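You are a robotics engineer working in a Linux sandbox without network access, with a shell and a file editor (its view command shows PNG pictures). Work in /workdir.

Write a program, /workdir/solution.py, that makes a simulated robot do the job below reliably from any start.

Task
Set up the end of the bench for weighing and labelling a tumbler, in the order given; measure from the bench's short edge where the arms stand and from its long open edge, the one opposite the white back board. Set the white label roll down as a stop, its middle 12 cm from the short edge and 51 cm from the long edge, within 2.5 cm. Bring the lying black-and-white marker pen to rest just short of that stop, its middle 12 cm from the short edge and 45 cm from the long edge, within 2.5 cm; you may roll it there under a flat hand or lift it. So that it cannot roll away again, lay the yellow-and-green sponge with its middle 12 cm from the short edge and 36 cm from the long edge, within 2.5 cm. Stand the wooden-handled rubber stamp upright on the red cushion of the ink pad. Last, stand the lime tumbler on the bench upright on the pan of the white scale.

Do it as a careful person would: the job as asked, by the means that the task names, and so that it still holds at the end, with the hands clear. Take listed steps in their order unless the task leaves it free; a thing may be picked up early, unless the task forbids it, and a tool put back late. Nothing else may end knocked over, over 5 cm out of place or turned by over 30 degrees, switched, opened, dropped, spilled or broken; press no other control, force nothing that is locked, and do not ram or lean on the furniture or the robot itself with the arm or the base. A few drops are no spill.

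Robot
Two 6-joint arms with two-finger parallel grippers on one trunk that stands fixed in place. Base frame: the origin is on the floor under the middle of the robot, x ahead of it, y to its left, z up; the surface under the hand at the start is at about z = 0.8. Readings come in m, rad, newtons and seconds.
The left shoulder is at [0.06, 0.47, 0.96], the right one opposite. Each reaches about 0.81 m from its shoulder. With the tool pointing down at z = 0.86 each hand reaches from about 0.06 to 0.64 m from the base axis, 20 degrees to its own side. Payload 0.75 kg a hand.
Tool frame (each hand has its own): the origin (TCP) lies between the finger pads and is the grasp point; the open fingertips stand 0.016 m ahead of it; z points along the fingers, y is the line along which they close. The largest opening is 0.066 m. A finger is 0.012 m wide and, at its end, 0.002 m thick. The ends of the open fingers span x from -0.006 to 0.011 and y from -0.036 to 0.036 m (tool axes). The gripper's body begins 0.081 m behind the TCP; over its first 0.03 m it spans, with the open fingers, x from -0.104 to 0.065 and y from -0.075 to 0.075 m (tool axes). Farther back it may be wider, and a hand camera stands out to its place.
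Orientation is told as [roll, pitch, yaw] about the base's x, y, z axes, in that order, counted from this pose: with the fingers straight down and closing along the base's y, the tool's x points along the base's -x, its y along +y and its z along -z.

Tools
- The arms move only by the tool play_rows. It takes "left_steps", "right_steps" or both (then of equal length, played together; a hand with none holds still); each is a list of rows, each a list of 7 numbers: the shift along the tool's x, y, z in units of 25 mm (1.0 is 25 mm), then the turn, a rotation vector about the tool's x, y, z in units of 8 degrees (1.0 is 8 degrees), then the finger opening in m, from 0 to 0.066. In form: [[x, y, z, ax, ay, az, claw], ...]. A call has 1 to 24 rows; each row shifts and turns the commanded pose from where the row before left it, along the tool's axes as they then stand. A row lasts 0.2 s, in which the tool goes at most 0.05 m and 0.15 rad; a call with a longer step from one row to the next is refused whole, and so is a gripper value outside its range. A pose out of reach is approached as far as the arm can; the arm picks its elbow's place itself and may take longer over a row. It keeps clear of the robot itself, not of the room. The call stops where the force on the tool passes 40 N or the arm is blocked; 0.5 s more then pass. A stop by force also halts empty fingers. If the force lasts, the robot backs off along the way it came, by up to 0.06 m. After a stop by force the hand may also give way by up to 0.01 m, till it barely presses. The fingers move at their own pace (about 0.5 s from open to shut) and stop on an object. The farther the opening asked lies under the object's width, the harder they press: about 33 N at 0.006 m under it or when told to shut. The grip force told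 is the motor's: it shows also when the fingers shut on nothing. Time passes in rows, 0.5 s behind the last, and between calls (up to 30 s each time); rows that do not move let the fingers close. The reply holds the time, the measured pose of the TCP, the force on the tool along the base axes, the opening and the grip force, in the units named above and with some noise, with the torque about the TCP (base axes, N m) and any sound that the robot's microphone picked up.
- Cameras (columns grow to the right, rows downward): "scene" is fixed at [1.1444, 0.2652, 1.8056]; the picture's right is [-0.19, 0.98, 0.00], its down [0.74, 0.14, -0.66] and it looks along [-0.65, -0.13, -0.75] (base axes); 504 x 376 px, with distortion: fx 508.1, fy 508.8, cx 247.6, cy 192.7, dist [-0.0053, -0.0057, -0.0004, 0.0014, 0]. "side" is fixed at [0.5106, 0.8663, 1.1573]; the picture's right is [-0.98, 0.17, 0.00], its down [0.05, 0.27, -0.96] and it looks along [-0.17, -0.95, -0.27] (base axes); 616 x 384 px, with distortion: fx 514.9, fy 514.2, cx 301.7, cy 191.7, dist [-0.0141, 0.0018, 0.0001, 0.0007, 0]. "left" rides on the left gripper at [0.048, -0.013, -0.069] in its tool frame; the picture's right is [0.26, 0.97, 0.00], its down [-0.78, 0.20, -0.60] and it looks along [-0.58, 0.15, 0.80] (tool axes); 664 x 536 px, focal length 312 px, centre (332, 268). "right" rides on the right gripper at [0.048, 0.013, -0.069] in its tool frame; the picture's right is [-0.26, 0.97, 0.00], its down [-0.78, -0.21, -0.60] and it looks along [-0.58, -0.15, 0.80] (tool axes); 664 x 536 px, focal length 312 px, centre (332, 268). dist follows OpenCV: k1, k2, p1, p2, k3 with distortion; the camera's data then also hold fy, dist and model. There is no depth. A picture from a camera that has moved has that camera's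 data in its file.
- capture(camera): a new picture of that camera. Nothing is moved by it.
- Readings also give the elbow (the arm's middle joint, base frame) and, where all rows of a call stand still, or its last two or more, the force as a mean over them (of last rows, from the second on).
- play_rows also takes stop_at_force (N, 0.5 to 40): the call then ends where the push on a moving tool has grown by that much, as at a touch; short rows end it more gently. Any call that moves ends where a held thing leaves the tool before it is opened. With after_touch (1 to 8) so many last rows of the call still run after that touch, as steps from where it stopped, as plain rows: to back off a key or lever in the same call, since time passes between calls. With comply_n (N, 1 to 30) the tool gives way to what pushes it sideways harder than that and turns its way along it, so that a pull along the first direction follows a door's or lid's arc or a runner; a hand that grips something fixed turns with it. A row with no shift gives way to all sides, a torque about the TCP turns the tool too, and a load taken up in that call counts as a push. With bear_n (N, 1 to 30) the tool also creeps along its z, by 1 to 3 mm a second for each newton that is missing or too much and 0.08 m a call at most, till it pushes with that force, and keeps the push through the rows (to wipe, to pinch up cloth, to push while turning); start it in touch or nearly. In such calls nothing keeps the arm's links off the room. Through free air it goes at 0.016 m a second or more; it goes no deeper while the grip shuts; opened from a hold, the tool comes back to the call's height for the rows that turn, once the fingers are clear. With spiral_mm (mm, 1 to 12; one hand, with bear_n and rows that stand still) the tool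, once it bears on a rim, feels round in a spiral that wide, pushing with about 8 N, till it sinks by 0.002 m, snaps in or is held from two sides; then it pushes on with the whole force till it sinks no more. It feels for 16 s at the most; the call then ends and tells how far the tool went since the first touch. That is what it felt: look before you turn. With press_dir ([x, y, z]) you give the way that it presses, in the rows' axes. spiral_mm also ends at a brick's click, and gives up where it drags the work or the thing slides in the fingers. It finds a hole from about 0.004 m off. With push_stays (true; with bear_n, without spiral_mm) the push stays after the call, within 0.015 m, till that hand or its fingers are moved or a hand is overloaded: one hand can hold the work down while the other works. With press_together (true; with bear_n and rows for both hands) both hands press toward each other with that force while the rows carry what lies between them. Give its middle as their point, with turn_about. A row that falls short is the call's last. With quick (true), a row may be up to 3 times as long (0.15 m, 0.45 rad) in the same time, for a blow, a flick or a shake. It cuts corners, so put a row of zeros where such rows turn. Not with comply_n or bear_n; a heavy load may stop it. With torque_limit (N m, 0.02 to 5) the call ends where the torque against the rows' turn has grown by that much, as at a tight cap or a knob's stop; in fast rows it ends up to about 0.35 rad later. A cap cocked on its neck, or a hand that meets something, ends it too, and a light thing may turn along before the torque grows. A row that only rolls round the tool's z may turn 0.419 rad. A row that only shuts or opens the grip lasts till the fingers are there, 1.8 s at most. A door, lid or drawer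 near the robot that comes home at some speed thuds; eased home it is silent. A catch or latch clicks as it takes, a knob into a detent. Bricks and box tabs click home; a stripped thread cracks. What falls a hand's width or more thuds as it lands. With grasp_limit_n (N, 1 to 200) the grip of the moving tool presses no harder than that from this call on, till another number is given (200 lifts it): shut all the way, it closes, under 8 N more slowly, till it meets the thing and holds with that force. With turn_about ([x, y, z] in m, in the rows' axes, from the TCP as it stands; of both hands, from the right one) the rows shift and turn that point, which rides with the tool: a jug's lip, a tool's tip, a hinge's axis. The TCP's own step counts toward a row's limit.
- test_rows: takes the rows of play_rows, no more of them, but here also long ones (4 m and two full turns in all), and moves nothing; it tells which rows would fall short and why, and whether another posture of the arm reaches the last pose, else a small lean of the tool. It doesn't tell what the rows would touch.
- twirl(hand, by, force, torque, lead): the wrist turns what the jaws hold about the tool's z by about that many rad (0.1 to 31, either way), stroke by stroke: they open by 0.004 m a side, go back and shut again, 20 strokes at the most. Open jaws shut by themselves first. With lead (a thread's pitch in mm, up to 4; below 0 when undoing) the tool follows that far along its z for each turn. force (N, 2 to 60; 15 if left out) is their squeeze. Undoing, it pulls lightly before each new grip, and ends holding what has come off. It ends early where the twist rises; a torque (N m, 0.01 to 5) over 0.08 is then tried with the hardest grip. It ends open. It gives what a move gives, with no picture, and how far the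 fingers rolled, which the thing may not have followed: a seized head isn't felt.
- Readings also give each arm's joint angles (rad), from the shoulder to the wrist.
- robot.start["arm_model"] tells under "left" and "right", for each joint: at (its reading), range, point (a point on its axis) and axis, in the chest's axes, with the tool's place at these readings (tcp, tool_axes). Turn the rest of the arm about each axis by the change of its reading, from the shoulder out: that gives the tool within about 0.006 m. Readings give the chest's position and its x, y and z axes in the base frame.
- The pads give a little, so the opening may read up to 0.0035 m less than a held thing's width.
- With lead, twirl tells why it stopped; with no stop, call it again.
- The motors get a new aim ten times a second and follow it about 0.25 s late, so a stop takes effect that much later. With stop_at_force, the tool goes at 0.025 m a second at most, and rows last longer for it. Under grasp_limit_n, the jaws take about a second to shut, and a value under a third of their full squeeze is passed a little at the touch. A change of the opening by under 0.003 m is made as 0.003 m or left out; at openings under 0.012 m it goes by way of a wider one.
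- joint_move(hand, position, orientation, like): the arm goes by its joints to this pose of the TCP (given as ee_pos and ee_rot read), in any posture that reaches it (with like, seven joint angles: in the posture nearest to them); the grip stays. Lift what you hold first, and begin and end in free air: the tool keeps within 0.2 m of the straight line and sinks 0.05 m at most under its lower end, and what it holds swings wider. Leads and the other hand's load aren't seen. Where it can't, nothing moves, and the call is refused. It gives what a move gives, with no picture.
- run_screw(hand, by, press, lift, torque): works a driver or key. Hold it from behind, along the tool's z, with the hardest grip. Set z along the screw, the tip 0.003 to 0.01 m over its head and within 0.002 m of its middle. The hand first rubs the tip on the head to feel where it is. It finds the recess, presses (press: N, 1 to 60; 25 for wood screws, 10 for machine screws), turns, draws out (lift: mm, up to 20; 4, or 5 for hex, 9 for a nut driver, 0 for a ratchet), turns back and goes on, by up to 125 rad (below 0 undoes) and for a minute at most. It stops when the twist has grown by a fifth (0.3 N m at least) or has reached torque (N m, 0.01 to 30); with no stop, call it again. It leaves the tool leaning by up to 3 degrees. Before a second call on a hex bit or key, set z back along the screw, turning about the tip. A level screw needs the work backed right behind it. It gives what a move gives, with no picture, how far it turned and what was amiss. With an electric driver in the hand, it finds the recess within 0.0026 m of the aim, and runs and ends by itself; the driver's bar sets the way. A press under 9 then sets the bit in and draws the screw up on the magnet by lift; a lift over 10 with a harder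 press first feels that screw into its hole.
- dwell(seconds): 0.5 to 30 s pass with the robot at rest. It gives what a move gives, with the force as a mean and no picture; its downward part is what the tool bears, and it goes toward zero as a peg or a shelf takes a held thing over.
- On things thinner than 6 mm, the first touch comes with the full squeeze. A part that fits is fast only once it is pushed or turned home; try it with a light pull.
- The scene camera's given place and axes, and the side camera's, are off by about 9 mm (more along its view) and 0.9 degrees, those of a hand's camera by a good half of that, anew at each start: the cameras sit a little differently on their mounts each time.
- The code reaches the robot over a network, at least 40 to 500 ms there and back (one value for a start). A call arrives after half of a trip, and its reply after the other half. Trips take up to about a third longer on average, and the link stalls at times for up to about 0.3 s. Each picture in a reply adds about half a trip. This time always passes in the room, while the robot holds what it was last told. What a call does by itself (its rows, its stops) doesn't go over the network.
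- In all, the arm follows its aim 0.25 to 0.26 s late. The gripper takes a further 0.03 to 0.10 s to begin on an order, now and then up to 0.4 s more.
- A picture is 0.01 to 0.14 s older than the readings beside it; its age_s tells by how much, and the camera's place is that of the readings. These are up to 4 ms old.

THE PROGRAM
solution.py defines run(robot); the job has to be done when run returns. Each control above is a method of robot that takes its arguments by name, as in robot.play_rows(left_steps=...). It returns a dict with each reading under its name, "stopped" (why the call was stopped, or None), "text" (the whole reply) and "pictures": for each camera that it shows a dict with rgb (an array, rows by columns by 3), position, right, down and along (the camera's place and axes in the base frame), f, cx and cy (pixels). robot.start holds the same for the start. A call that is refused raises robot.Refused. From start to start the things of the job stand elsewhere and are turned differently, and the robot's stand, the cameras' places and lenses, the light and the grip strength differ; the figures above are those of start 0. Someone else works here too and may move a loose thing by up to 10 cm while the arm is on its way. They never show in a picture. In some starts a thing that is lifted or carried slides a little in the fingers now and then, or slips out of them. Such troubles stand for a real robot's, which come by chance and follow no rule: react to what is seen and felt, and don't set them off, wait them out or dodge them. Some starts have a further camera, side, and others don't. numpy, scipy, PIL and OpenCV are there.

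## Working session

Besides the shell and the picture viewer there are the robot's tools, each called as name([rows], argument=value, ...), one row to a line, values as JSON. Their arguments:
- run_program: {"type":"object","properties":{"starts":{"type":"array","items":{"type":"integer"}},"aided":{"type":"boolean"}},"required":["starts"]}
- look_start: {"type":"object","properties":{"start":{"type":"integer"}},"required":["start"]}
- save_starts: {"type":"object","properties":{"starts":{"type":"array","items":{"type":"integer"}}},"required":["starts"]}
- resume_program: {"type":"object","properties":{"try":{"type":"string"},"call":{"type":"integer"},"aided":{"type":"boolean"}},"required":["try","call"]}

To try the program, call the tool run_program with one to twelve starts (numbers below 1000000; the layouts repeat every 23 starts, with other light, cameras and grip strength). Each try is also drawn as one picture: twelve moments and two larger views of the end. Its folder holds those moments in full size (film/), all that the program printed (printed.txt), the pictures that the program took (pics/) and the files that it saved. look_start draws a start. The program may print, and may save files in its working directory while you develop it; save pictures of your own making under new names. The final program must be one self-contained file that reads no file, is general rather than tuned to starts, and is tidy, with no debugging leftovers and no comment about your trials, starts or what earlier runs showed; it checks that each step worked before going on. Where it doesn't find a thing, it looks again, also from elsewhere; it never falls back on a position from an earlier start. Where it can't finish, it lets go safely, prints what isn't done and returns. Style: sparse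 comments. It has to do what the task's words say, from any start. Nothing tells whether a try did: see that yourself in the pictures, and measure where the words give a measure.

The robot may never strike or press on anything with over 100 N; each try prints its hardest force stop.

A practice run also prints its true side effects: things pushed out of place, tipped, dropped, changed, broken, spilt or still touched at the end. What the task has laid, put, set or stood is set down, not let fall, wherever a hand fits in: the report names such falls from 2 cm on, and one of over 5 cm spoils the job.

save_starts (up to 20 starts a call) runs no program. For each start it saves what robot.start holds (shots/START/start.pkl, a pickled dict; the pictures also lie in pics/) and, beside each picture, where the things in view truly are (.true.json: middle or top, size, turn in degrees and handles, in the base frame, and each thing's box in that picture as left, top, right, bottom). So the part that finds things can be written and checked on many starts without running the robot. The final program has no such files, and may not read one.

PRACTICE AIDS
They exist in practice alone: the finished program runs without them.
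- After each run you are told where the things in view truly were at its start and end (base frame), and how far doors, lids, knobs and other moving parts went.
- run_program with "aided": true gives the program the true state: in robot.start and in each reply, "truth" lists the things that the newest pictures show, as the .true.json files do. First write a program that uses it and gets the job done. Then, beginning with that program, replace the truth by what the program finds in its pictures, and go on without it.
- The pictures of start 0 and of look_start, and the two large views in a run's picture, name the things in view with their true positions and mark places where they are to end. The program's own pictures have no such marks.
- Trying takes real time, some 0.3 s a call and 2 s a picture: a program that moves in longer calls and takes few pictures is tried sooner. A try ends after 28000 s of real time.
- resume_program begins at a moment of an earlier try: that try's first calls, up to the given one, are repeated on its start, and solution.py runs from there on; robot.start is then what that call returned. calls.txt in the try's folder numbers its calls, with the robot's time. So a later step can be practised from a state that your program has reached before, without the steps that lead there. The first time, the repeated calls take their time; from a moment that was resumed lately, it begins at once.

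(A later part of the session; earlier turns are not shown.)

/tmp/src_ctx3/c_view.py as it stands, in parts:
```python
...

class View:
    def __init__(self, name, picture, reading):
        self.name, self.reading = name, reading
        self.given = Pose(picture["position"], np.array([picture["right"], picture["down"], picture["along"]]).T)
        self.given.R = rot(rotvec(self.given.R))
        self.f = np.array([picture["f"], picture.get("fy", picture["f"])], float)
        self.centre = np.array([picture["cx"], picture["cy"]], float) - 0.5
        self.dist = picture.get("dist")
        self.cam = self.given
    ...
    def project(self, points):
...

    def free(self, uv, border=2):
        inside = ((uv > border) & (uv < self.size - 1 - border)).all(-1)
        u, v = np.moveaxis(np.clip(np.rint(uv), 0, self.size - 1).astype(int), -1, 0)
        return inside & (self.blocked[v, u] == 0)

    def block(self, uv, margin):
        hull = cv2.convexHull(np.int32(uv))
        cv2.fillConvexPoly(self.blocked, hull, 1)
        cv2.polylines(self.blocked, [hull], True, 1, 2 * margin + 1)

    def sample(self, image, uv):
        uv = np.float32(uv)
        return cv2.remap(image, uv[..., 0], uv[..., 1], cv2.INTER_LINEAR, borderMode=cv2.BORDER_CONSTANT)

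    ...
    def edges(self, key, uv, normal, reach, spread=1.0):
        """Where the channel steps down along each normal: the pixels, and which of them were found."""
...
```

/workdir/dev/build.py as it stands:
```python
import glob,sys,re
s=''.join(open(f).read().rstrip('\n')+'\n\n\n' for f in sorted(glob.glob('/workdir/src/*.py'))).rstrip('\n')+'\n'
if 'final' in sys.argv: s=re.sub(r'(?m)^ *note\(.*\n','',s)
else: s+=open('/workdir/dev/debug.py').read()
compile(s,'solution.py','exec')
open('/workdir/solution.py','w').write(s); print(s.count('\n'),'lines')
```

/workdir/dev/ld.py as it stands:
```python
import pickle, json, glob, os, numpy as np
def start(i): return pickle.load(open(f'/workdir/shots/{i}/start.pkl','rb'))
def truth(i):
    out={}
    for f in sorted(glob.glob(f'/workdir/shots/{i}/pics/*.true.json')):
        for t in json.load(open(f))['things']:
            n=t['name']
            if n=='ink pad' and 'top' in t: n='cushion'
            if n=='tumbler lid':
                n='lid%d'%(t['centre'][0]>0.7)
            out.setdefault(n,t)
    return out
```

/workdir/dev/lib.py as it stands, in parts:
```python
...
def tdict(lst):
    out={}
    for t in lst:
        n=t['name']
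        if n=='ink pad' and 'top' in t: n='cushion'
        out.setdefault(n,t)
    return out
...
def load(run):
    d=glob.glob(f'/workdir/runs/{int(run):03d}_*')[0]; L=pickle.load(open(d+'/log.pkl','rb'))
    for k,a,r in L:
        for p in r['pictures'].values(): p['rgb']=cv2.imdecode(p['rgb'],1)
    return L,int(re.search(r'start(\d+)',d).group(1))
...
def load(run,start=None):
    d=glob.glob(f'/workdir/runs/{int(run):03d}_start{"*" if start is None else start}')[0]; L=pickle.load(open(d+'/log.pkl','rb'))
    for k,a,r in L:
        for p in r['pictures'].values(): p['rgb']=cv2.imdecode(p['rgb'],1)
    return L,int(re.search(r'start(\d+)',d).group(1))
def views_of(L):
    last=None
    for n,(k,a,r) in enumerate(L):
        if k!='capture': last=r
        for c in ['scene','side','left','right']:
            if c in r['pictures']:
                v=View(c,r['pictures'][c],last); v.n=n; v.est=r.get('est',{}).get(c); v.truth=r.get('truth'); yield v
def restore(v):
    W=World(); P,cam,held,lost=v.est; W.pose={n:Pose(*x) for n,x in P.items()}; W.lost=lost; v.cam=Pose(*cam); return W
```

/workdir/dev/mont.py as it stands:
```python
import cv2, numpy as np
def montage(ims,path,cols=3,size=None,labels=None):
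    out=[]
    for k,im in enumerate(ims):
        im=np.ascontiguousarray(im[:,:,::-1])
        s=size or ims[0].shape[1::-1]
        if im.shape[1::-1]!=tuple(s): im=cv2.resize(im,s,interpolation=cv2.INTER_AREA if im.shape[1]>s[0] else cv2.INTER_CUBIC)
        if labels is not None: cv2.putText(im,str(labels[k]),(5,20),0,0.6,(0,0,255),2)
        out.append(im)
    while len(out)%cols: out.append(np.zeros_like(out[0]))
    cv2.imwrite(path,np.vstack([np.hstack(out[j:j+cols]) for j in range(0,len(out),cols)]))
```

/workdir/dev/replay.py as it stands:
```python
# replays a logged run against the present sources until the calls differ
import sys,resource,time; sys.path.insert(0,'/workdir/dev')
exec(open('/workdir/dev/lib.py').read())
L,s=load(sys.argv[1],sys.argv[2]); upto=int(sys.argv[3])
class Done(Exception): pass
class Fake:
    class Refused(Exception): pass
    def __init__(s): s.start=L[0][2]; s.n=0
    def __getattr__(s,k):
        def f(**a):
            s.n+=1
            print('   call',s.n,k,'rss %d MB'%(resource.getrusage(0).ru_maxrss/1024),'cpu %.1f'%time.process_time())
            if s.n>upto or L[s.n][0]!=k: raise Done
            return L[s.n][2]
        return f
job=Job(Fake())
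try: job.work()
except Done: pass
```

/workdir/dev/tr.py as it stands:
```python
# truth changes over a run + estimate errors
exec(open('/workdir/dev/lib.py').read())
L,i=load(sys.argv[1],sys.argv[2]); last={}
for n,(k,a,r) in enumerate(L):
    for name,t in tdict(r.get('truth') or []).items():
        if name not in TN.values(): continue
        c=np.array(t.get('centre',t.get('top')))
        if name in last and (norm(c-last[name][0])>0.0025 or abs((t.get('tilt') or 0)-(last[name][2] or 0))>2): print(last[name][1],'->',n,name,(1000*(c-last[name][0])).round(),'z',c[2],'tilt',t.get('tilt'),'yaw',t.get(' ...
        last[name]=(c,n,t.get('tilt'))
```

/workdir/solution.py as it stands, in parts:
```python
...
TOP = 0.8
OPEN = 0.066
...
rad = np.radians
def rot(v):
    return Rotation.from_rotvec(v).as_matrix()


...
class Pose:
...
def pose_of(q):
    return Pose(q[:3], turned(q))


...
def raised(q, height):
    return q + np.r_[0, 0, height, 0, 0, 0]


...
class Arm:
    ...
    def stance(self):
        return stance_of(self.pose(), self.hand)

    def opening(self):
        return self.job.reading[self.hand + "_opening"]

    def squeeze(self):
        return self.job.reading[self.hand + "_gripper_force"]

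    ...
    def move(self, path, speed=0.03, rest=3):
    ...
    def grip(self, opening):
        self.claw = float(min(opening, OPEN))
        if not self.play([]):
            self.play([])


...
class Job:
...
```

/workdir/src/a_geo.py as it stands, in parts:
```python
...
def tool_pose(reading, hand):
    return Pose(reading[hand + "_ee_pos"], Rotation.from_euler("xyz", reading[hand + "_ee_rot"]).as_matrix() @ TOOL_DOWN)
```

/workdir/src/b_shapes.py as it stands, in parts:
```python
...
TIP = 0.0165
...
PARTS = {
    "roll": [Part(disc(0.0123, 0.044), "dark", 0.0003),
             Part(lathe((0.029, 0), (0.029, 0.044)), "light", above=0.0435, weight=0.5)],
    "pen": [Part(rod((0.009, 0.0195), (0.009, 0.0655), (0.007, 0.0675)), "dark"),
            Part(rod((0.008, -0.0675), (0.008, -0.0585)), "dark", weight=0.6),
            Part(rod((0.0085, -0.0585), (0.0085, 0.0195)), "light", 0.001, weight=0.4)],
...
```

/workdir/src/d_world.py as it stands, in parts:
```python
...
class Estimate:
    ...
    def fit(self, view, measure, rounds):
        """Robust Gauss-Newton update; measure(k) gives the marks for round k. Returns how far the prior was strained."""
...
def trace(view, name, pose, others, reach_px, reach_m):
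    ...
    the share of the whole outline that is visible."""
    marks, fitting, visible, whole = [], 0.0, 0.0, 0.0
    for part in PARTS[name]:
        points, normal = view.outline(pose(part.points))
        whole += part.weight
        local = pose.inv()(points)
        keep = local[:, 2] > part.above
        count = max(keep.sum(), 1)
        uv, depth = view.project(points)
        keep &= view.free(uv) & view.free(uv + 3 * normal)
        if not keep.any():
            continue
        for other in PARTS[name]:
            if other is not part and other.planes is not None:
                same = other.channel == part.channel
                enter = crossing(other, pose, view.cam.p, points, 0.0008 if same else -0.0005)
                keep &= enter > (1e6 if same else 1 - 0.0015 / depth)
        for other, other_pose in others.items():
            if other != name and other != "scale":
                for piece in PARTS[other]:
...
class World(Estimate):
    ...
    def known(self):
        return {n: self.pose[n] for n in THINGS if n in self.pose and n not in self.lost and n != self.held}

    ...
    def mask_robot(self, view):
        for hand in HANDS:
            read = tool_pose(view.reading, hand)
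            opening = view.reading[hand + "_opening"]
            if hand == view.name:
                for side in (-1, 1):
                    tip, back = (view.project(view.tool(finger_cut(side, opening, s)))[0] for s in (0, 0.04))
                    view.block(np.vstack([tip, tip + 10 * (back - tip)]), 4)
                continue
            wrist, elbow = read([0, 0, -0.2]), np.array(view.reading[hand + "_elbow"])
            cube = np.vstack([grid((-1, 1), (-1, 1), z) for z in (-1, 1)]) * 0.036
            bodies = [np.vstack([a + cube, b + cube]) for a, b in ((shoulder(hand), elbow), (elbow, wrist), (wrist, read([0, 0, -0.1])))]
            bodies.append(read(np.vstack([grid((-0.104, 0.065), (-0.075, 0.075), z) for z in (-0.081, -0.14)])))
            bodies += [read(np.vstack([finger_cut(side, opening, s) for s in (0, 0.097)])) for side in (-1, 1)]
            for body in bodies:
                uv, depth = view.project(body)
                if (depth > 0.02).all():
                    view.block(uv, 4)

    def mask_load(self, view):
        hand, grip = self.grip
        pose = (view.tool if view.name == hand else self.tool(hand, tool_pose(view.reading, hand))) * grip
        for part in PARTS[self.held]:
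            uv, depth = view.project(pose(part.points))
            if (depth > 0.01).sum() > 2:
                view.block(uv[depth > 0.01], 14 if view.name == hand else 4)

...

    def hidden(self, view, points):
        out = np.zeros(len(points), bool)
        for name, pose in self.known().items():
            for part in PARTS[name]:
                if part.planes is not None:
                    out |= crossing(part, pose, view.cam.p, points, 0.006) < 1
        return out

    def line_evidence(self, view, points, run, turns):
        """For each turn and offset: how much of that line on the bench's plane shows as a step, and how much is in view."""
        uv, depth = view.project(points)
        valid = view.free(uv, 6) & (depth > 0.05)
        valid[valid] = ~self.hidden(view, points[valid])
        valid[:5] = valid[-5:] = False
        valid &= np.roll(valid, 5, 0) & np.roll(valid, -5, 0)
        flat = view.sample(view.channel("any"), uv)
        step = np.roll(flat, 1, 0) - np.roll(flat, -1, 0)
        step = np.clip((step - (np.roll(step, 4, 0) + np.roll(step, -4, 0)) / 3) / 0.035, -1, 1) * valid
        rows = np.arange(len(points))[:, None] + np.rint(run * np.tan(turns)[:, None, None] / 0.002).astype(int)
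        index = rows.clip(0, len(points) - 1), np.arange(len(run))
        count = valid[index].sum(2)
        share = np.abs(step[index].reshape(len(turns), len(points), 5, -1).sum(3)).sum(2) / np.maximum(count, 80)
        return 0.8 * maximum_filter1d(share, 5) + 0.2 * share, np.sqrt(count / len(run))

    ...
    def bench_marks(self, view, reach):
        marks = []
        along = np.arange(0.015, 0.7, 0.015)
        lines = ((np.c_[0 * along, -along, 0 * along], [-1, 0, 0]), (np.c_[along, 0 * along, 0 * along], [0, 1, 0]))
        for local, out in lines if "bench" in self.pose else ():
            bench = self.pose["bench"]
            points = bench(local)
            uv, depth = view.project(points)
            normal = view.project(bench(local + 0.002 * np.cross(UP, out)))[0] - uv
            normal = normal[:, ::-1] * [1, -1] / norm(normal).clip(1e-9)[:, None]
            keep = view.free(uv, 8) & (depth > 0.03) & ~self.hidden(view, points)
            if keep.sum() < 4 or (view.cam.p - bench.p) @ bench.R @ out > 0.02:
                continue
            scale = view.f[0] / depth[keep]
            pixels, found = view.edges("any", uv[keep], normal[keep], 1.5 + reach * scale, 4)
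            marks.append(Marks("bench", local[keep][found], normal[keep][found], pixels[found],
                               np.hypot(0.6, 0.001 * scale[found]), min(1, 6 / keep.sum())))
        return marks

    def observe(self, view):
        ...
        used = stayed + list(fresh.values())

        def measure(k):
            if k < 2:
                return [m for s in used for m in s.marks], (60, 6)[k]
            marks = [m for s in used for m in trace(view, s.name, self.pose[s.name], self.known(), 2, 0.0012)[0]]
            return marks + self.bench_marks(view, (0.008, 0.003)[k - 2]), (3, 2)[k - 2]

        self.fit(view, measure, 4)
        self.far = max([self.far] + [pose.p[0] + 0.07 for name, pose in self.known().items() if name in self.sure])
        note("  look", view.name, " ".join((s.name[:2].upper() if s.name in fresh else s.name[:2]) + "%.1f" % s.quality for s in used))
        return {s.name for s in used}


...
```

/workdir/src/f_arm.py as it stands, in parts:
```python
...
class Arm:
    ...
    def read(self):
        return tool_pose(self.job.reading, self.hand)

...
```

```bash
cd /workdir; sed -n '/PLAN sponge/,$p' runs/013_start35/notes.txt | cut -c1-190 | head -120
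```

```text
 64 PLAN sponge left  [0.0, 0.0, 10.0]
 65     move 0.03 miss [-0.1, -1.2, 0.9, 0.9, -0.6, 0.2]
 66   look left sp1.3 sc0.9  [1, -2, -1] [3.2, -0.7, -4.0]
 67     move 0.012 miss [2.0, 3.6, -0.2, -0.1, -0.4, -0.0]
 68     move 0.012 miss [0.9, 0.0, 1.2, 0.1, -0.3, -0.2]
 69     move 0.012 miss [-1.1, -0.4, 0.7, 0.2, 0.3, 0.1]
 70   look left sp1.4  [1, -3, -2] [3.1, -0.5, -4.2]
 71     move 0.012 miss [-1.1, -1.6, -0.0, -0.2, 0.2, -0.1]
 72     move 0.012 miss [0.1, -0.4, -0.1, -0.1, 0.1, 0.1]
 73     move 0.004 miss [1.5, 0.4, -1.3, 0.1, -0.3, -0.3]
 74     move 0.004 miss [-0.7, -0.9, -0.8, 0.1, 0.1, 0.2]
 75     move 0.004 miss [-1.0, 0.9, -0.2, 0.4, 0.3, -0.0]
 76     move 0.007 miss [1.5, -0.4, 0.0, -0.4, -0.4, 0.0]
 77   gripped 0.0467 5.3 [1.4755, -0.1688, 0.7248, -11.5735, -5.2462, -1.2179]
 78     move 0.01 miss [-0.9, -0.1, 1.7, 0.1, 0.3, -0.1]
 79   look left   [1, -3, -2] [3.1, -0.5, -4.2]
 79   held 0.0466 5.2 [0.0, -0.0, -0.0] [0.0, 0.0, 0.0]
 80     move 0.02 miss [-1.8, -1.4, -4.8, -0.5, 0.5, 0.6]
 81   look scene st1.1 pa1.4 tu1.4 sc1.3
 82   look left pe1.0 tu1.2  [5, -5, -3] [2.7, -0.7, -2.8]
 82   held 0.0466 6.0 [0.0, -0.0, -0.0] [0.0, 0.0, 0.0]
 83     move 0.008 miss [-0.6, -0.4, 0.4, -0.4, -0.0, -0.5]
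 84     move 0.004 miss [0.1, 0.7, -4.6, 0.3, 0.1, 0.1]
 84   set [0.1226, 0.6681, 1.3747, 6.0638, 1.51, 2.2576]
 87     move 0.01 miss [-0.7, 1.0, 3.4, -0.3, -0.1, -0.3]
 88   look left st1.0 tu1.4  [5, -4, 0] [2.5, -2.2, -3.6]
 88   HANGING
 89     move 0.01 miss [2.1, -0.1, -1.3, 0.3, 0.0, 0.1]
 92     move 0.045 miss [-0.8, 0.5, 1.2, -0.3, -0.2, 0.1]
 93   look left pe0.7 sp1.0 st1.1 tu1.4  [6, -3, 0] [2.8, -1.9, -3.6]
 94     move 0.015 miss [-0.1, -0.3, 0.6, 0.0, 0.0, -0.1]
 95   look left pe1.2 st0.9 tu1.4  [6, -3, 0] [2.9, -2.0, -3.4]
 96   look scene st1.0 pa1.4 tu1.4 sc1.3
 97   look side ro1.3 st1.0 pa1.4 tu1.4 sc1.3
 97 PLACED sponge [-11.3703, 0.13, 0.255]
 97    option stamp right [27.0, 0.0, 24.0] -33.0 [0.0, 0.0, 0.0] 1.3742 0.5596
 97 PLAN stamp right  [27.0, 0.0, 24.0]
 98     move 0.03 miss [-0.3, -2.8, 0.7, 1.3, -0.3, -0.0]
 99     move 0.03 miss [2.4, -1.2, 5.2, 0.9, -1.3, -0.2]
100   look right st1.2 tu1.4 sc1.3  [5, -6, 2] [1.3, 1.6, -1.5]
101     move 0.012 miss [-0.0, -0.4, -0.1, 0.1, 0.1, 0.1]
102   look right st1.1 tu1.2 sc1.1  [6, -6, 2] [1.1, 1.5, -1.7]
104     move 0.007 miss [1.1, 1.5, -0.3, 0.2, -0.1, 0.4]
105   gripped 0.0299 32.4 [-0.2402, 0.2039, -0.6573, 0.4908, -0.9198, 5.1733]
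106     move 0.01 miss [-2.0, -0.6, 2.3, 0.2, -0.2, 0.0]
107   load 1.2018 0.987 0.5833 0.5488 0.2349
107   look right tu1.2 sc1.1  [6, -6, 2] [1.2, 1.6, -1.8]
107   held 0.0299 32.5 [0.4, 0.2, -1.2] [0.3, -2.2, 1.3]
108     move 0.02 miss [3.1, -0.8, -1.6, -0.6, 0.1, -0.2]
109   look scene ro1.4 pa1.1
110   load 1.229 0.9863 0.553 0.6667 1.2004
110   look right pa1.2  [4, -7, 2] [1.1, 1.8, -1.7]
110   held 0.029 33.4 [0.5, 0.6, -2.9] [-5.3, -2.5, 2.7]
111     move 0.008 miss [0.5, 0.1, 1.2, -0.5, -0.4, -0.0]
112     move 0.004 miss [-1.8, 0.3, -9.1, 0.3, 0.9, 0.0]
112   set [-1.8328, 0.3402, -3.0528, 5.3483, 15.774, 0.2191]
115     move 0.01 miss [-0.2, 1.0, 4.4, -0.0, -0.4, 0.2]
116     move 0.015 miss [0.3, 0.1, 2.3, 0.5, 0.1, 0.3]
117   look right st1.1 pa1.0  [4, -10, 0] [1.7, 1.5, -1.8]
118   look scene ro1.4 st1.3 pa1.2
119   look side ro1.3 pe0.9 st1.2 pa1.0 tu1.4 sc1.3
119 PLACED stamp [-2.2823, -5.9714, 0.6586]
119    option tumbler right [30.0, 0.0, 50.0] 30.0 [-0.0156, -0.0156, 0.0] 2.2886 0.6272
119    option tumbler right [60.0, 0.0, 50.0] 40.0 [-0.0156, -0.0156, 0.0] 2.4075 0.6208
119 PLAN tumbler right  [30.0, -0.0, 50.0]
120     move 0.03 miss [-1.8, 1.4, -1.6, 0.5, 0.2, 0.1]
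121   look right tu1.4 sc1.2  [7, -10, -1] [1.4, 1.6, -1.6]
122     move 0.012 miss [1.6, 0.4, 0.2, 0.2, 0.1, -0.2]
123     move 0.012 miss [-0.3, -0.9, -1.3, -0.2, -0.1, -0.2]
124     move 0.012 miss [-0.8, -0.5, -0.9, -0.3, 0.1, 0.1]
125   look right tu1.3 sc1.1  [8, -10, -1] [1.5, 1.5, -1.7]
126     move 0.012 miss [0.7, -0.1, 1.1, 0.0, -0.1, 0.1]
127     move 0.007 miss [-0.2, 0.3, 0.1, 0.1, -0.0, -0.1]
128   gripped 0.0536 33.2 [-1.3908, -0.0474, -0.131, 1.8781, 5.6143, 0.2129]
129     move 0.01 miss [0.8, 1.8, 9.0, 0.5, -0.8, 0.2]
130   load 0.9529 0.64 0.4167 1.0 0.088
130   look right   [8, -10, -1] [1.5, 1.5, -1.7]
130   held 0.0536 32.7 [0.4, -0.3, 0.1] [0.3, -0.6, -0.3]
131     move 0.02 miss [0.7, -1.1, -2.5, -0.2, 0.1, -0.2]
132   load 1.0738 0.9545 0.3667 1.0 1.8402
132   look right   [8, -10, -1] [1.5, 1.5, -1.7]
132   held 0.0531 33.0 [21.0, -0.4, 15.9] [0.5, -4.1, -0.4]
132   REFUGE True [0.0, 0.0, -9.9, -2.1, 3.3, -0.0]
133     move 0.004 miss [1.3, 0.2, -5.6, -0.3, 0.5, -0.3]
133   set [1.3262, 0.1968, 0.3598, -5.7264, 7.9903, -4.8519]
136     move 0.01 miss [-1.0, -1.4, 3.1, -0.0, 0.4, 0.1]
137     move 0.015 miss [-0.4, -0.4, 0.1, 0.3, -0.4, 0.2]
138   look right tu1.4  [11, -9, 1] [1.7, 1.5, -1.6]
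139   look scene ro0.9 st0.8 pa1.2
140   look side ro1.3 pe1.0 st1.2 pa1.0 tu1.4 sc1.3
140    option tumbler right [25.0, 0.0, 50.0] 35.0 [-0.0156, -0.0156, 0.0] 2.3434 0.61
140 PLAN tumbler right  [25.0, 0.0, 50.0]
141     move 0.03 miss [1.5, -0.1, -0.1, 0.1, 0.2, -0.5]
142   look right tu1.4 sc1.1  [8, -10, -1] [1.3, 1.6, -1.7]
143     move 0.012 miss [0.3, 2.0, 2.3, 0.3, -0.3, 0.6]
144     move 0.012 miss [0.0, -1.6, -0.2, -0.3, 0.3, -0.3]
145     move 0.012 miss [0.0, -0.7, -0.7, -0.2, -0.0, -0.2]
146   look right tu1.4 sc1.1  [9, -10, -1] [1.4, 1.4, -1.8]
147     move 0.012 miss [-1.1, -0.1, -1.6, -0.1, 0.1, 0.1]
148     move 0.012 miss [0.0, 0.7, 0.4, 0.0, 0.2, 0.1]
149     move 0.007 miss [0.2, 1.9, 2.9, 0.5, -0.4, 0.3]
150     move 0.012 miss [-0.3, -1.9, -1.0, -0.4, 0.0, -0.3]
151   gripped 0.0551 32.8 [-0.56, -1.3774, -1.4756, -5.2989, -1.024, -3.1627]
152     move 0.01 miss [0.3, 0.8, 6.5, 0.6, -0.4, -0.1]
153   load 1.0907 0.8 0.4167 1.0 0.1321
153   look right   [9, -10, -1] [1.4, 1.4, -1.8]
153   held 0.0551 33.0 [0.6, 0.2, -0.2] [0.4, 0.1, -0.5]
154     move 0.02 miss [-0.4, -2.1, -1.2, -0.4, 0.3, -0.1]
155   load 1.024 0.72 0.4167 1.0 0.0008
155   look right   [9, -10, -1] [1.4, 1.4, -1.8]
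155   held 0.0551 33.4 [0.6, 0.2, -0.2] [0.4, 0.1, -0.5]
156     move 0.02 miss [2.5, 2.9, -0.6, 0.3, -0.3, -0.2]
157   load 1.0031 0.75 0.4 1.0 0.9196
157   look right   [9, -10, -1] [1.4, 1.4, -1.8]
157   held 0.0551 32.6 [3.6, 0.5, 1.6] [0.7, -0.7, -0.7]
158     move 0.02 miss [1.0, -1.1, 2.0, -0.3, -0.1, 0.1]
159   load 1.072 0.7917 0.4 1.0 0.0461
159   look right   [9, -10, -1] [1.4, 1.4, -1.8]
159   held 0.0551 32.5 [3.3, 0.3, 1.9] [0.5, -0.1, -0.6]
160     move 0.02 miss [-1.0, -0.3, 1.1, -0.1, -0.4, -0.1]
```

```bash
cd /workdir; export OMP_NUM_THREADS=1 OPENBLAS_NUM_THREADS=1; cat dev/sh.py; python dev/sh.py 13 35 82 88 93 95 96 97; python dev/tr.py 13 35 | head -60
```

```text
# show pictures of a run with the estimate: sh.py run start n n n
exec(open('/workdir/dev/lib.py').read())
L,i=load(sys.argv[1],sys.argv[2]); want=[int(x) for x in sys.argv[3:]]; ims=[]
for v in views_of(L):
    if v.n in want:
        im=overlay(v,restore(v)) if v.est else np.uint8(np.clip(v.im*150,0,255))
        im=cv2.resize(im,(620,500)); cv2.putText(im,f'{v.n} {v.name}',(5,20),0,0.7,(255,255,0),2); ims.append(im)
c=2 if len(ims) in (2,4) else 3
while len(ims)%c: ims.append(0*ims[0])
cv2.imwrite('/workdir/dev/a.png',np.vstack([np.hstack(ims[k:k+c]) for k in range(0,len(ims),c)])[:,:,::-1])
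21 -> 22 label roll [-3.  0. 25.] z 0.847 tilt 1 yaw -169.0
23 -> 24 label roll [-50.  66.   9.] z 0.856 tilt 0 yaw -167.0
25 -> 26 label roll [-45.  67. -10.] z 0.846 tilt 2 yaw -166.0
28 -> 29 label roll [ -4.   2. -17.] z 0.829 tilt 2 yaw -166.0
29 -> 30 label roll [ 3.  2. -2.] z 0.827 tilt 1 yaw -166.0
30 -> 31 label roll [ 3.  2. -5.] z 0.822 tilt 0 yaw -166.0
48 -> 49 marker pen [ 1. -4.  0.] z 0.809 tilt 4 yaw 0.0
49 -> 50 marker pen [ 1.  2. 26.] z 0.835 tilt 4 yaw 0.0
51 -> 52 marker pen [ -61. -185.    3.] z 0.838 tilt 4 yaw -13.0
54 -> 55 marker pen [ -3.   2. -19.] z 0.819 tilt 4 yaw -13.0
55 -> 56 marker pen [ 2. -3.  2.] z 0.821 tilt 3 yaw -12.0
56 -> 57 marker pen [  2.   1. -12.] z 0.809 tilt 4 yaw -13.0
58 -> 59 marker pen [-1.  0. -2.] z 0.809 tilt 0 yaw -13.0
74 -> 75 sponge [ 0. -3.  0.] z 0.816 tilt None yaw None
77 -> 78 sponge [ 1.  0. 25.] z 0.841 tilt None yaw None
79 -> 80 sponge [-149. -277.    6.] z 0.847 tilt None yaw None
82 -> 83 sponge [ -5.   1. -20.] z 0.827 tilt None yaw None
83 -> 84 sponge [  0.  -1. -11.] z 0.816 tilt None yaw None
86 -> 87 sponge [-51.   5.  11.] z 0.827 tilt None yaw None
88 -> 89 sponge [ 22.  -6. -11.] z 0.816 tilt None yaw None
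91 -> 92 sponge [ 3.  3. 11.] z 0.827 tilt None yaw None
93 -> 94 sponge [ 3.  4. 32.] z 0.859 tilt None yaw None
97 -> 98 sponge [ -3. 462. 244.] z 1.103 tilt None yaw None
105 -> 106 rubber stamp [ 2.  1. 26.] z 0.865 tilt 0 yaw 176.0
107 -> 108 rubber stamp [  33. -207.    7.] z 0.872 tilt 8 yaw 117.0
110 -> 111 rubber stamp [ 4.  0. -9.] z 0.863 tilt 7 yaw 117.0
111 -> 112 rubber stamp [ 3. -1. -7.] z 0.856 tilt 8 yaw 117.0
113 -> 114 rubber stamp [ 3.  2. -2.] z 0.853 tilt 0 yaw 117.0
128 -> 129 lime travel tumbler [-1. -2. 19.] z 0.916 tilt 1 yaw 1.0
130 -> 131 lime travel tumbler [ -7. -33.  -8.] z 0.908 tilt 1 yaw 9.0
132 -> 133 lime travel tumbler [  5.   5. -10.] z 0.898 tilt 3 yaw 9.0
151 -> 152 lime travel tumbler [-1.  0. 22.] z 0.919 tilt 1 yaw 10.0
153 -> 154 lime travel tumbler [  5. -20.  15.] z 0.934 tilt 0 yaw 25.0
155 -> 156 lime travel tumbler [ 42. -20.   1.] z 0.935 tilt 1 yaw 24.0
157 -> 158 lime travel tumbler [52. -6. -2.] z 0.933 tilt 0 yaw 22.0
159 -> 160 lime travel tumbler [36. -6.  1.] z 0.934 tilt 0 yaw 20.0
163 -> 164 lime travel tumbler [ -4.  -4. -12.] z 0.921 tilt 1 yaw 27.0
164 -> 165 lime travel tumbler [ 0.  1. -6.] z 0.915 tilt 1 yaw 27.0
208 -> 209 sponge [ 120. -274. -132.] z 0.977 tilt None yaw None
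212 -> 213 sponge [-2. 98. 43.] z 1.02 tilt None yaw None
216 -> 217 sponge [-168.  -53.   28.] z 1.049 tilt None yaw None
220 -> 221 sponge [  37. -113.  -29.] z 1.02 tilt None yaw None
224 -> 225 sponge [ 18. 338.  83.] z 1.104 tilt None yaw None
```

View /workdir/dev/a.png

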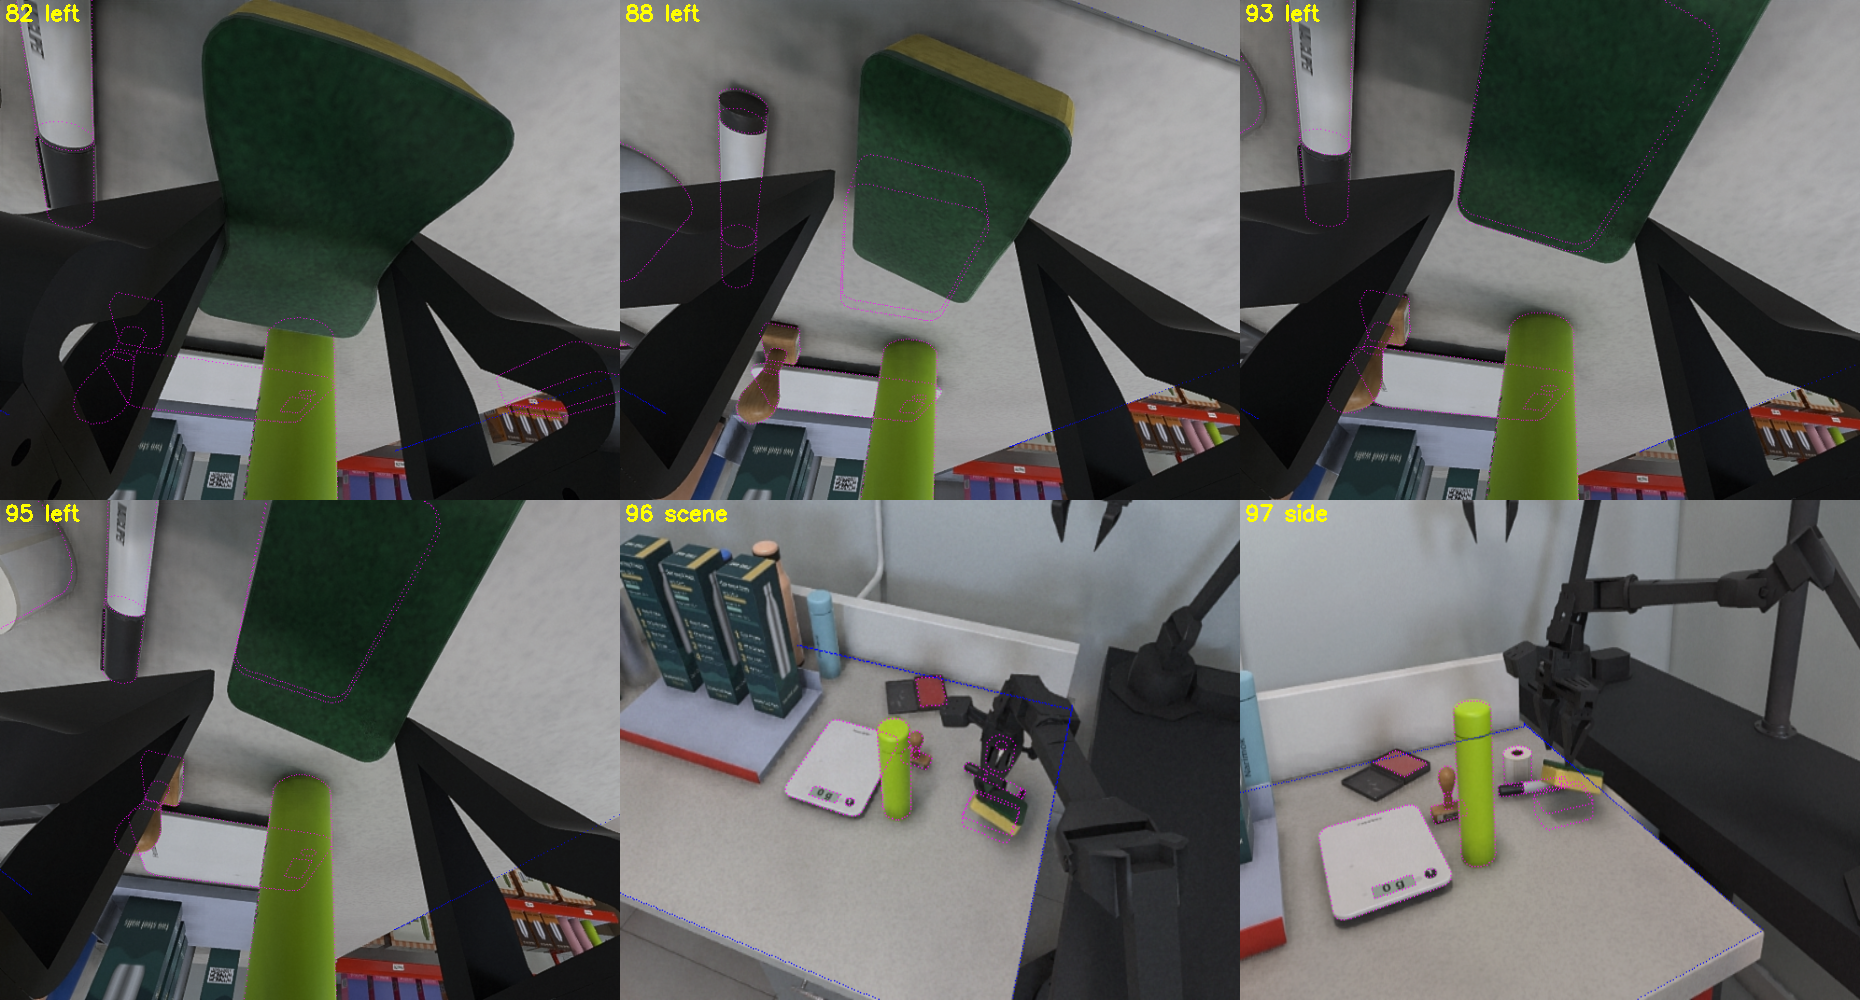

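```bash
cd /workdir; export OMP_NUM_THREADS=1 OPENBLAS_NUM_THREADS=1; grep -c HANGING runs/*/notes.txt | grep -v ':0'; cat > dev/t20.py <<'EOF'
exec(open('/workdir/dev/lib.py').read())
L,i=load(13,35); ims=[]
for v in views_of(L):
    if 80<v.n<100 or v.n in (118,119):
        W=restore(v); T=tdict(v.truth)
        tool=W.tool('left',tool_pose(v.reading,'left'))
        print(v.n,v.name,'tips',tool([0.0035,0,TIP]).round(4),'open',v.reading['left_opening'],v.reading['left_gripper_force'],T.get('sponge'))
    if v.n in (97,119):
        im=np.uint8(np.clip(v.im*170,0,255)); W=restore(v)
        c=v.project(np.array(T['sponge']['centre']))[0].astype(int) if 'sponge' in T else None
        if c is not None and v.n==97: ims.append(cv2.resize(im[max(c[1]-70,0):c[1]+50,c[0]-80:c[0]+80],None,fx=6,fy=6,interpolation=cv2.INTER_CUBIC))
cv2.imwrite('/workdir/dev/a.png',ims[0][:,:,::-1])
EOF
python dev/t20.py
```

```text
runs/013_start35/notes.txt:1
81 scene tips [ 0.3535 -0.0116  0.8398] open 0.0466 6.0 {'name': 'sponge', 'centre': [0.353, -0.008, 0.847], 'corners': [[0.397, -0.04, 0.836], [0.399, 0.021, 0.836], [0.31, 0.023, 0.858], [0.308, -0.038, 0.858]], 'top_z': 0.865}
82 left tips [ 0.3569 -0.0143  0.8388] open 0.0466 6.0 {'name': 'sponge', 'centre': [0.353, -0.008, 0.847], 'corners': [[0.397, -0.04, 0.836], [0.399, 0.021, 0.836], [0.31, 0.023, 0.858], [0.308, -0.038, 0.858]], 'top_z': 0.865}
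88 left tips [ 0.2891 -0.0131  0.8496] open 0.0656 0.0 {'name': 'sponge', 'centre': [0.297, -0.003, 0.827], 'corners': [[0.342, -0.035, 0.827], [0.341, 0.03, 0.822], [0.251, 0.029, 0.826], [0.252, -0.036, 0.832]], 'top_z': 0.853}
93 left tips [ 0.3536 -0.0133  0.8502] open 0.0659 0.1 {'name': 'sponge', 'centre': [0.322, -0.006, 0.827], 'corners': [[0.37, 0.022, 0.827], [0.277, 0.025, 0.832], [0.275, -0.035, 0.826], [0.368, -0.037, 0.821]], 'top_z': 0.853}
95 left tips [ 0.3536 -0.013   0.8896] open 0.0659 0.1 {'name': 'sponge', 'centre': [0.325, -0.002, 0.859], 'corners': [[0.372, 0.026, 0.868], [0.279, 0.028, 0.864], [0.279, -0.03, 0.848], [0.372, -0.032, 0.852]], 'top_z': 0.892}
96 scene tips [ 0.3536 -0.013   0.8896] open 0.0659 0.1 {'name': 'sponge', 'centre': [0.326, -0.002, 0.859], 'corners': [[0.372, 0.026, 0.869], [0.279, 0.028, 0.865], [0.279, -0.03, 0.849], [0.372, -0.032, 0.853]], 'top_z': 0.892}
97 side tips [ 0.3536 -0.0129  0.8897] open 0.0659 0.1 {'name': 'sponge', 'centre': [0.326, -0.002, 0.859], 'corners': [[0.372, 0.026, 0.869], [0.279, 0.028, 0.865], [0.279, -0.03, 0.849], [0.372, -0.032, 0.853]], 'top_z': 0.892}
118 scene tips [0.3275 0.4264 1.1363] open 0.0659 0.0 {'name': 'sponge', 'centre': [0.322, 0.46, 1.107], 'corners': [[0.36, 0.42, 1.112], [0.342, 0.511, 1.115], [0.284, 0.5, 1.102], [0.302, 0.409, 1.1]], 'top_z': 1.137}
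119 side tips [0.3276 0.4264 1.1363] open 0.0659 0.0 {'name': 'sponge', 'centre': [0.322, 0.46, 1.107], 'corners': [[0.36, 0.42, 1.112], [0.342, 0.511, 1.115], [0.284, 0.5, 1.102], [0.302, 0.409, 1.1]], 'top_z': 1.137}
```

View /workdir/dev/a.png

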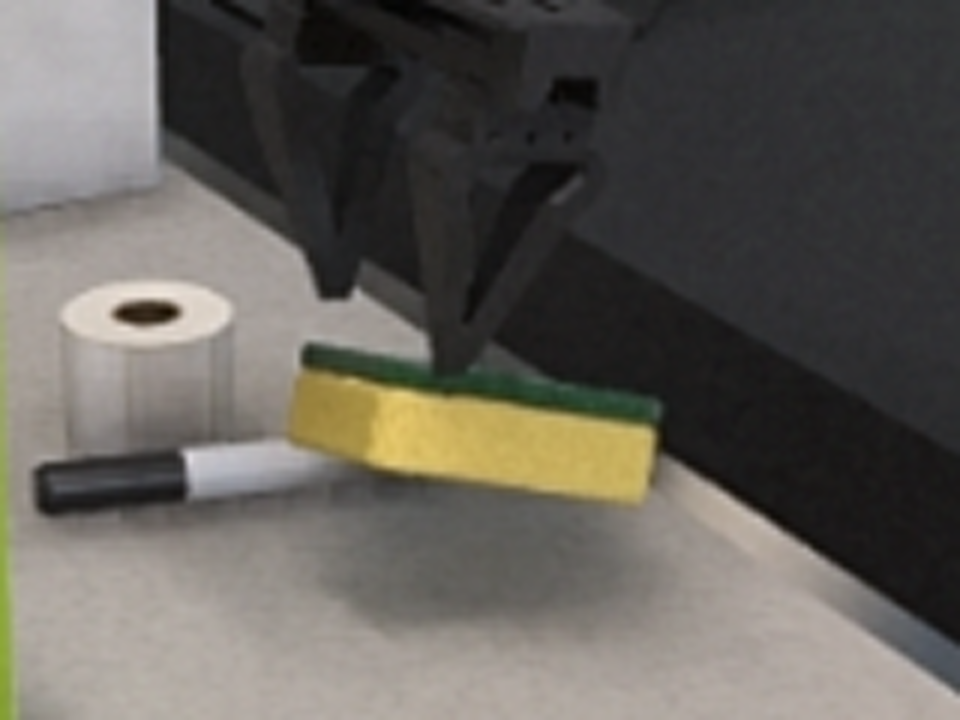

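```bash
cd /workdir; export OMP_NUM_THREADS=1 OPENBLAS_NUM_THREADS=1; python - <<'EOF'
import re
p='src/d_world.py'; s=open(p).read()
old=s[s.index("    def hidden(self, view, points):"):s.index("    def line_evidence")]
new='''    def bare(self, view, points, border):
        """The pixels of points on the bench, and which of them are neither out of the picture nor behind something."""
        covered = view.blocked.copy()
        for name, pose in self.known().items():
            for part in PARTS[name]:
                uv, depth = view.project(pose(part.points))
                if (depth > 0.02).sum() > 2:
                    paint(covered, uv[depth > 0.02], round(0.006 * view.f[0] / max(depth.mean(), 0.05)))
        uv, depth = view.project(points)
        return uv, view.free(uv, border, covered) & (depth > 0.05)

'''
s=s.replace(old,new)
s=s.replace('''        uv, depth = view.project(points)
        valid = view.free(uv, 6) & (depth > 0.05)
        valid[valid] = ~self.hidden(view, points[valid])
''','''        uv, valid = self.bare(view, points, 6)
''')
s=s.replace('''            points = bench(local)
            uv, depth = view.project(points)
            normal =''','''            uv, keep = self.bare(view, bench(local), 8)
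            normal =''')
s=s.replace('''            keep = view.free(uv, 8) & (depth > 0.03) & ~self.hidden(view, points)
''','')
s=s.replace("scale = view.f[0] / depth[keep]\n            pixels, found = view.edges(\"any\"","scale = view.f[0] / view.project(bench(local[keep]))[1]\n            pixels, found = view.edges(\"any\"")
s=s.replace("view.block(np.vstack([tip, tip + 10 * (back - tip)]), 4)","paint(view.blocked, np.vstack([tip, tip + 10 * (back - tip)]), 4)")
s=s.replace("view.block(uv, 4)","paint(view.blocked, uv, 4)").replace("view.block(uv[depth > 0.01], 14","paint(view.blocked, uv[depth > 0.01], 14")
s=s.replace("        self.fit(view, measure, 4)\n","        self.fit(view, measure, 4)\n        view.cache.clear()\n")
open(p,'w').write(s)
p='src/c_view.py'; s=open(p).read()
old=s[s.index("    def block(self"):s.index("    def sample(")]
s=s.replace(old,'')
s=s.replace("def free(self, uv, border=2):","def free(self, uv, border=2, mask=None):").replace("return inside & (self.blocked[v, u] == 0)","return inside & ((self.blocked if mask is None else mask)[v, u] == 0)")
s=s.replace("class View:",'''def paint(mask, uv, margin):
    hull = cv2.convexHull(np.int32(uv))
    cv2.fillConvexPoly(mask, hull, 1)
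    cv2.polylines(mask, [hull], True, 1, 2 * margin + 1)


class View:''')
open(p,'w').write(s)
EOF
grep -n "view.block(\|hidden" src/*.py; python dev/replay.py 13 28 14 | tail -12
```

```text
  look left ro1.1 sp1.3 st1.0 pa1.2 tu1.3 sc1.3
   call 11 capture rss 270 MB cpu 5.2
  look scene 
   call 12 capture rss 270 MB cpu 5.4
  look side ro1.3 pe0.9 sp1.4 st1.0 pa1.4 tu1.4 sc1.3
   option roll right [30.0, 0.0, 0.0] 30.0 [0.0, 0.0, 0.0] 0.0082 0.1203
PLAN roll right  [30.0, 0.0, -0.0]
   call 13 play_rows rss 280 MB cpu 7.2
    move 0.03 miss [4.0, 0.4, 3.6, 0.2, -0.7, -0.5]
   call 14 capture rss 280 MB cpu 7.2
  look right ro1.4 st1.1 sc1.3
   call 15 play_rows rss 280 MB cpu 7.4
```

```bash
cd /workdir; cat > dev/mk.sh <<'EOF'
#!/bin/bash
# debug build plus an experiment that replaces _run
python /workdir/dev/build.py >/dev/null; cat "$1" >> /workdir/solution.py
EOF
chmod +x dev/mk.sh
cat > dev/x1.py <<'EOF'

def sponge(job):
    for t in job.reading.get('truth',[]):
        if t['name']=='sponge': return t
def _run(robot):
    job=Job(robot); W=job.world; arm=job.arms['left']
    W.pose['left']=Pose([0.005,-0.004,0],rot(rad([2.5,-2.2,-3.6])))
    def say(tag):
        t=sponge(job); print(tag,'tips',(1000*arm.pose()([0.0035,0,TIP])).round(),arm.opening(),arm.squeeze(),t and (t['centre'],t['top_z']))
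    robot.capture(camera='side'); job.reading=robot.dwell(seconds=0.5); say('start')
    q=arm.stance()
    arm.grip(0.04); say('half shut'); robot.capture(camera='left')
    low=raised(q,TOP+0.026-pose_of(q)([0.0085,0,TIP])[2])
    arm.move(low,0.006); say('pressed'); robot.capture(camera='left'); robot.capture(camera='side')
    arm.grip(OPEN); say('opened'); robot.capture(camera='left')
    arm.move(raised(q,0.01),0.01); say('up'); robot.capture(camera='left'); robot.capture(camera='side')
EOF
dev/mk.sh dev/x1.py; sed -n 80,95p runs/013_start35/calls.txt
```

```text
80 161.0 s play_rows
81 161.1 s capture
82 161.5 s capture
83 164.3 s play_rows
84 167.1 s play_rows
85 168.1 s play_rows
86 169.5 s play_rows
87 173.1 s play_rows
88 173.2 s capture
89 177.3 s play_rows
90 178.8 s play_rows
91 180.2 s play_rows
92 182.0 s play_rows
93 182.1 s capture
94 185.0 s play_rows
95 185.1 s capture
```

resume_program(try="013_start35", call=87, aided=true)

```text
start 35: the program ran to its end; ended at 184 s after 12 calls; force stops 0; side effects: sponge is still touched; picture: runs/014_start35/film.png
truly, at the start (base frame, m): label roll middle [0.452, -0.3, 0.822], turned -169.0 degrees; marker pen middle [0.413, 0.084, 0.809], turned 0.0 degrees; sponge middle [0.5, 0.274, 0.816]; rubber stamp middle [0.525, -0.101, 0.839], turned 176.0 degrees; ink pad top [0.564, -0.308, 0.814], turned -63.0 degrees; lime travel tumbler middle [0.517, 0.025, 0.897], turned 5.0 degrees; kitchen scale pan top [0.659, -0.048, 0.818], turned 180.0 degrees; tumbler lid middle [0.517, 0.025, 0.985], turned 5.0 degrees; kitchen scale tare button middle [0.604, 0.056, 0.819], slid to -0.0 (shut 0.0, open 0.002); ink pad middle [0.596, -0.291, 0.808], turned -63.0 degrees
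truly, at the end (base frame, m): label roll middle [0.359, -0.162, 0.822], turned -166.0 degrees; marker pen middle [0.354, -0.104, 0.809], turned -13.0 degrees; sponge middle [0.296, -0.003, 0.839]; rubber stamp middle [0.525, -0.101, 0.839], turned 176.0 degrees; ink pad top [0.564, -0.308, 0.814], turned -63.0 degrees; lime travel tumbler middle [0.517, 0.025, 0.897], turned 5.0 degrees; kitchen scale pan top [0.659, -0.048, 0.818], turned 180.0 degrees; tumbler lid middle [0.517, 0.025, 0.985], turned 5.0 degrees; kitchen scale tare button middle [0.604, 0.056, 0.819], slid to -0.0 (shut 0.0, open 0.002); kitchen scale middle [0.659, -0.03, 0.809], turned 180.0 degrees; ink pad middle [0.596, -0.291, 0.808], turned -63.0 degrees
truly, parts that move: kitchen scale tare button slides from 0 (shut) to 2 (open) mm: -0 at the start, -0 to -0 on the way, -0 at the end; top drawer unit drawer slides from 0 (shut) to 455 (open) mm: 0 at the start, 0 to 0 on the way, 0 at the end
start tips [289. -13. 851.] 0.0656 0.1 ([0.297, -0.003, 0.827], 0.854)
half shut tips [289. -15. 853.] 0.0396 0.0 ([0.295, -0.018, 0.83], 0.857)
pressed tips [289. -16. 838.] 0.0397 0.1 ([0.296, -0.022, 0.82], 0.839)
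opened tips [288. -15. 836.] 0.0657 0.1 ([0.293, -0.01, 0.819], 0.839)
up tips [290. -14. 863.] 0.0657 0.1 ([0.296, -0.004, 0.84], 0.867)
calls 12 pictures 7 cpu 0
```

```bash
cd /workdir; ls runs/014_start35/pics | grep png; python - <<'EOF'
import cv2,glob,numpy as np
fs=sorted(glob.glob('/workdir/runs/014_start35/pics/*.png'))[-7:]
print(fs)
ims=[]
for f in fs:
    im=cv2.imread(f)
    if 'side' in f: im=cv2.resize(im[80:230,250:450],(620,500),interpolation=cv2.INTER_CUBIC)
    else: im=cv2.resize(im,(620,500))
    im=np.uint8(255*(im/255.)**0.7)
    cv2.putText(im,f[-14:],(5,20),0,0.7,(0,255,255),2); ims.append(im)
ims=ims[:6]
cv2.imwrite('/workdir/dev/a.png',np.vstack([np.hstack(ims[:3]),np.hstack(ims[3:6])]))
EOF
```

```text
111_side.png
114_left.png
117_left.png
118_side.png
120_left.png
122_left.png
123_side.png
['/workdir/runs/014_start35/pics/111_side.png', '/workdir/runs/014_start35/pics/114_left.png', '/workdir/runs/014_start35/pics/117_left.png', '/workdir/runs/014_start35/pics/118_side.png', '/workdir/runs/014_start35/pics/120_left.png', '/workdir/runs/014_start35/pics/122_left.png', '/workdir/runs/014_start35/pics/123_side.png']
```

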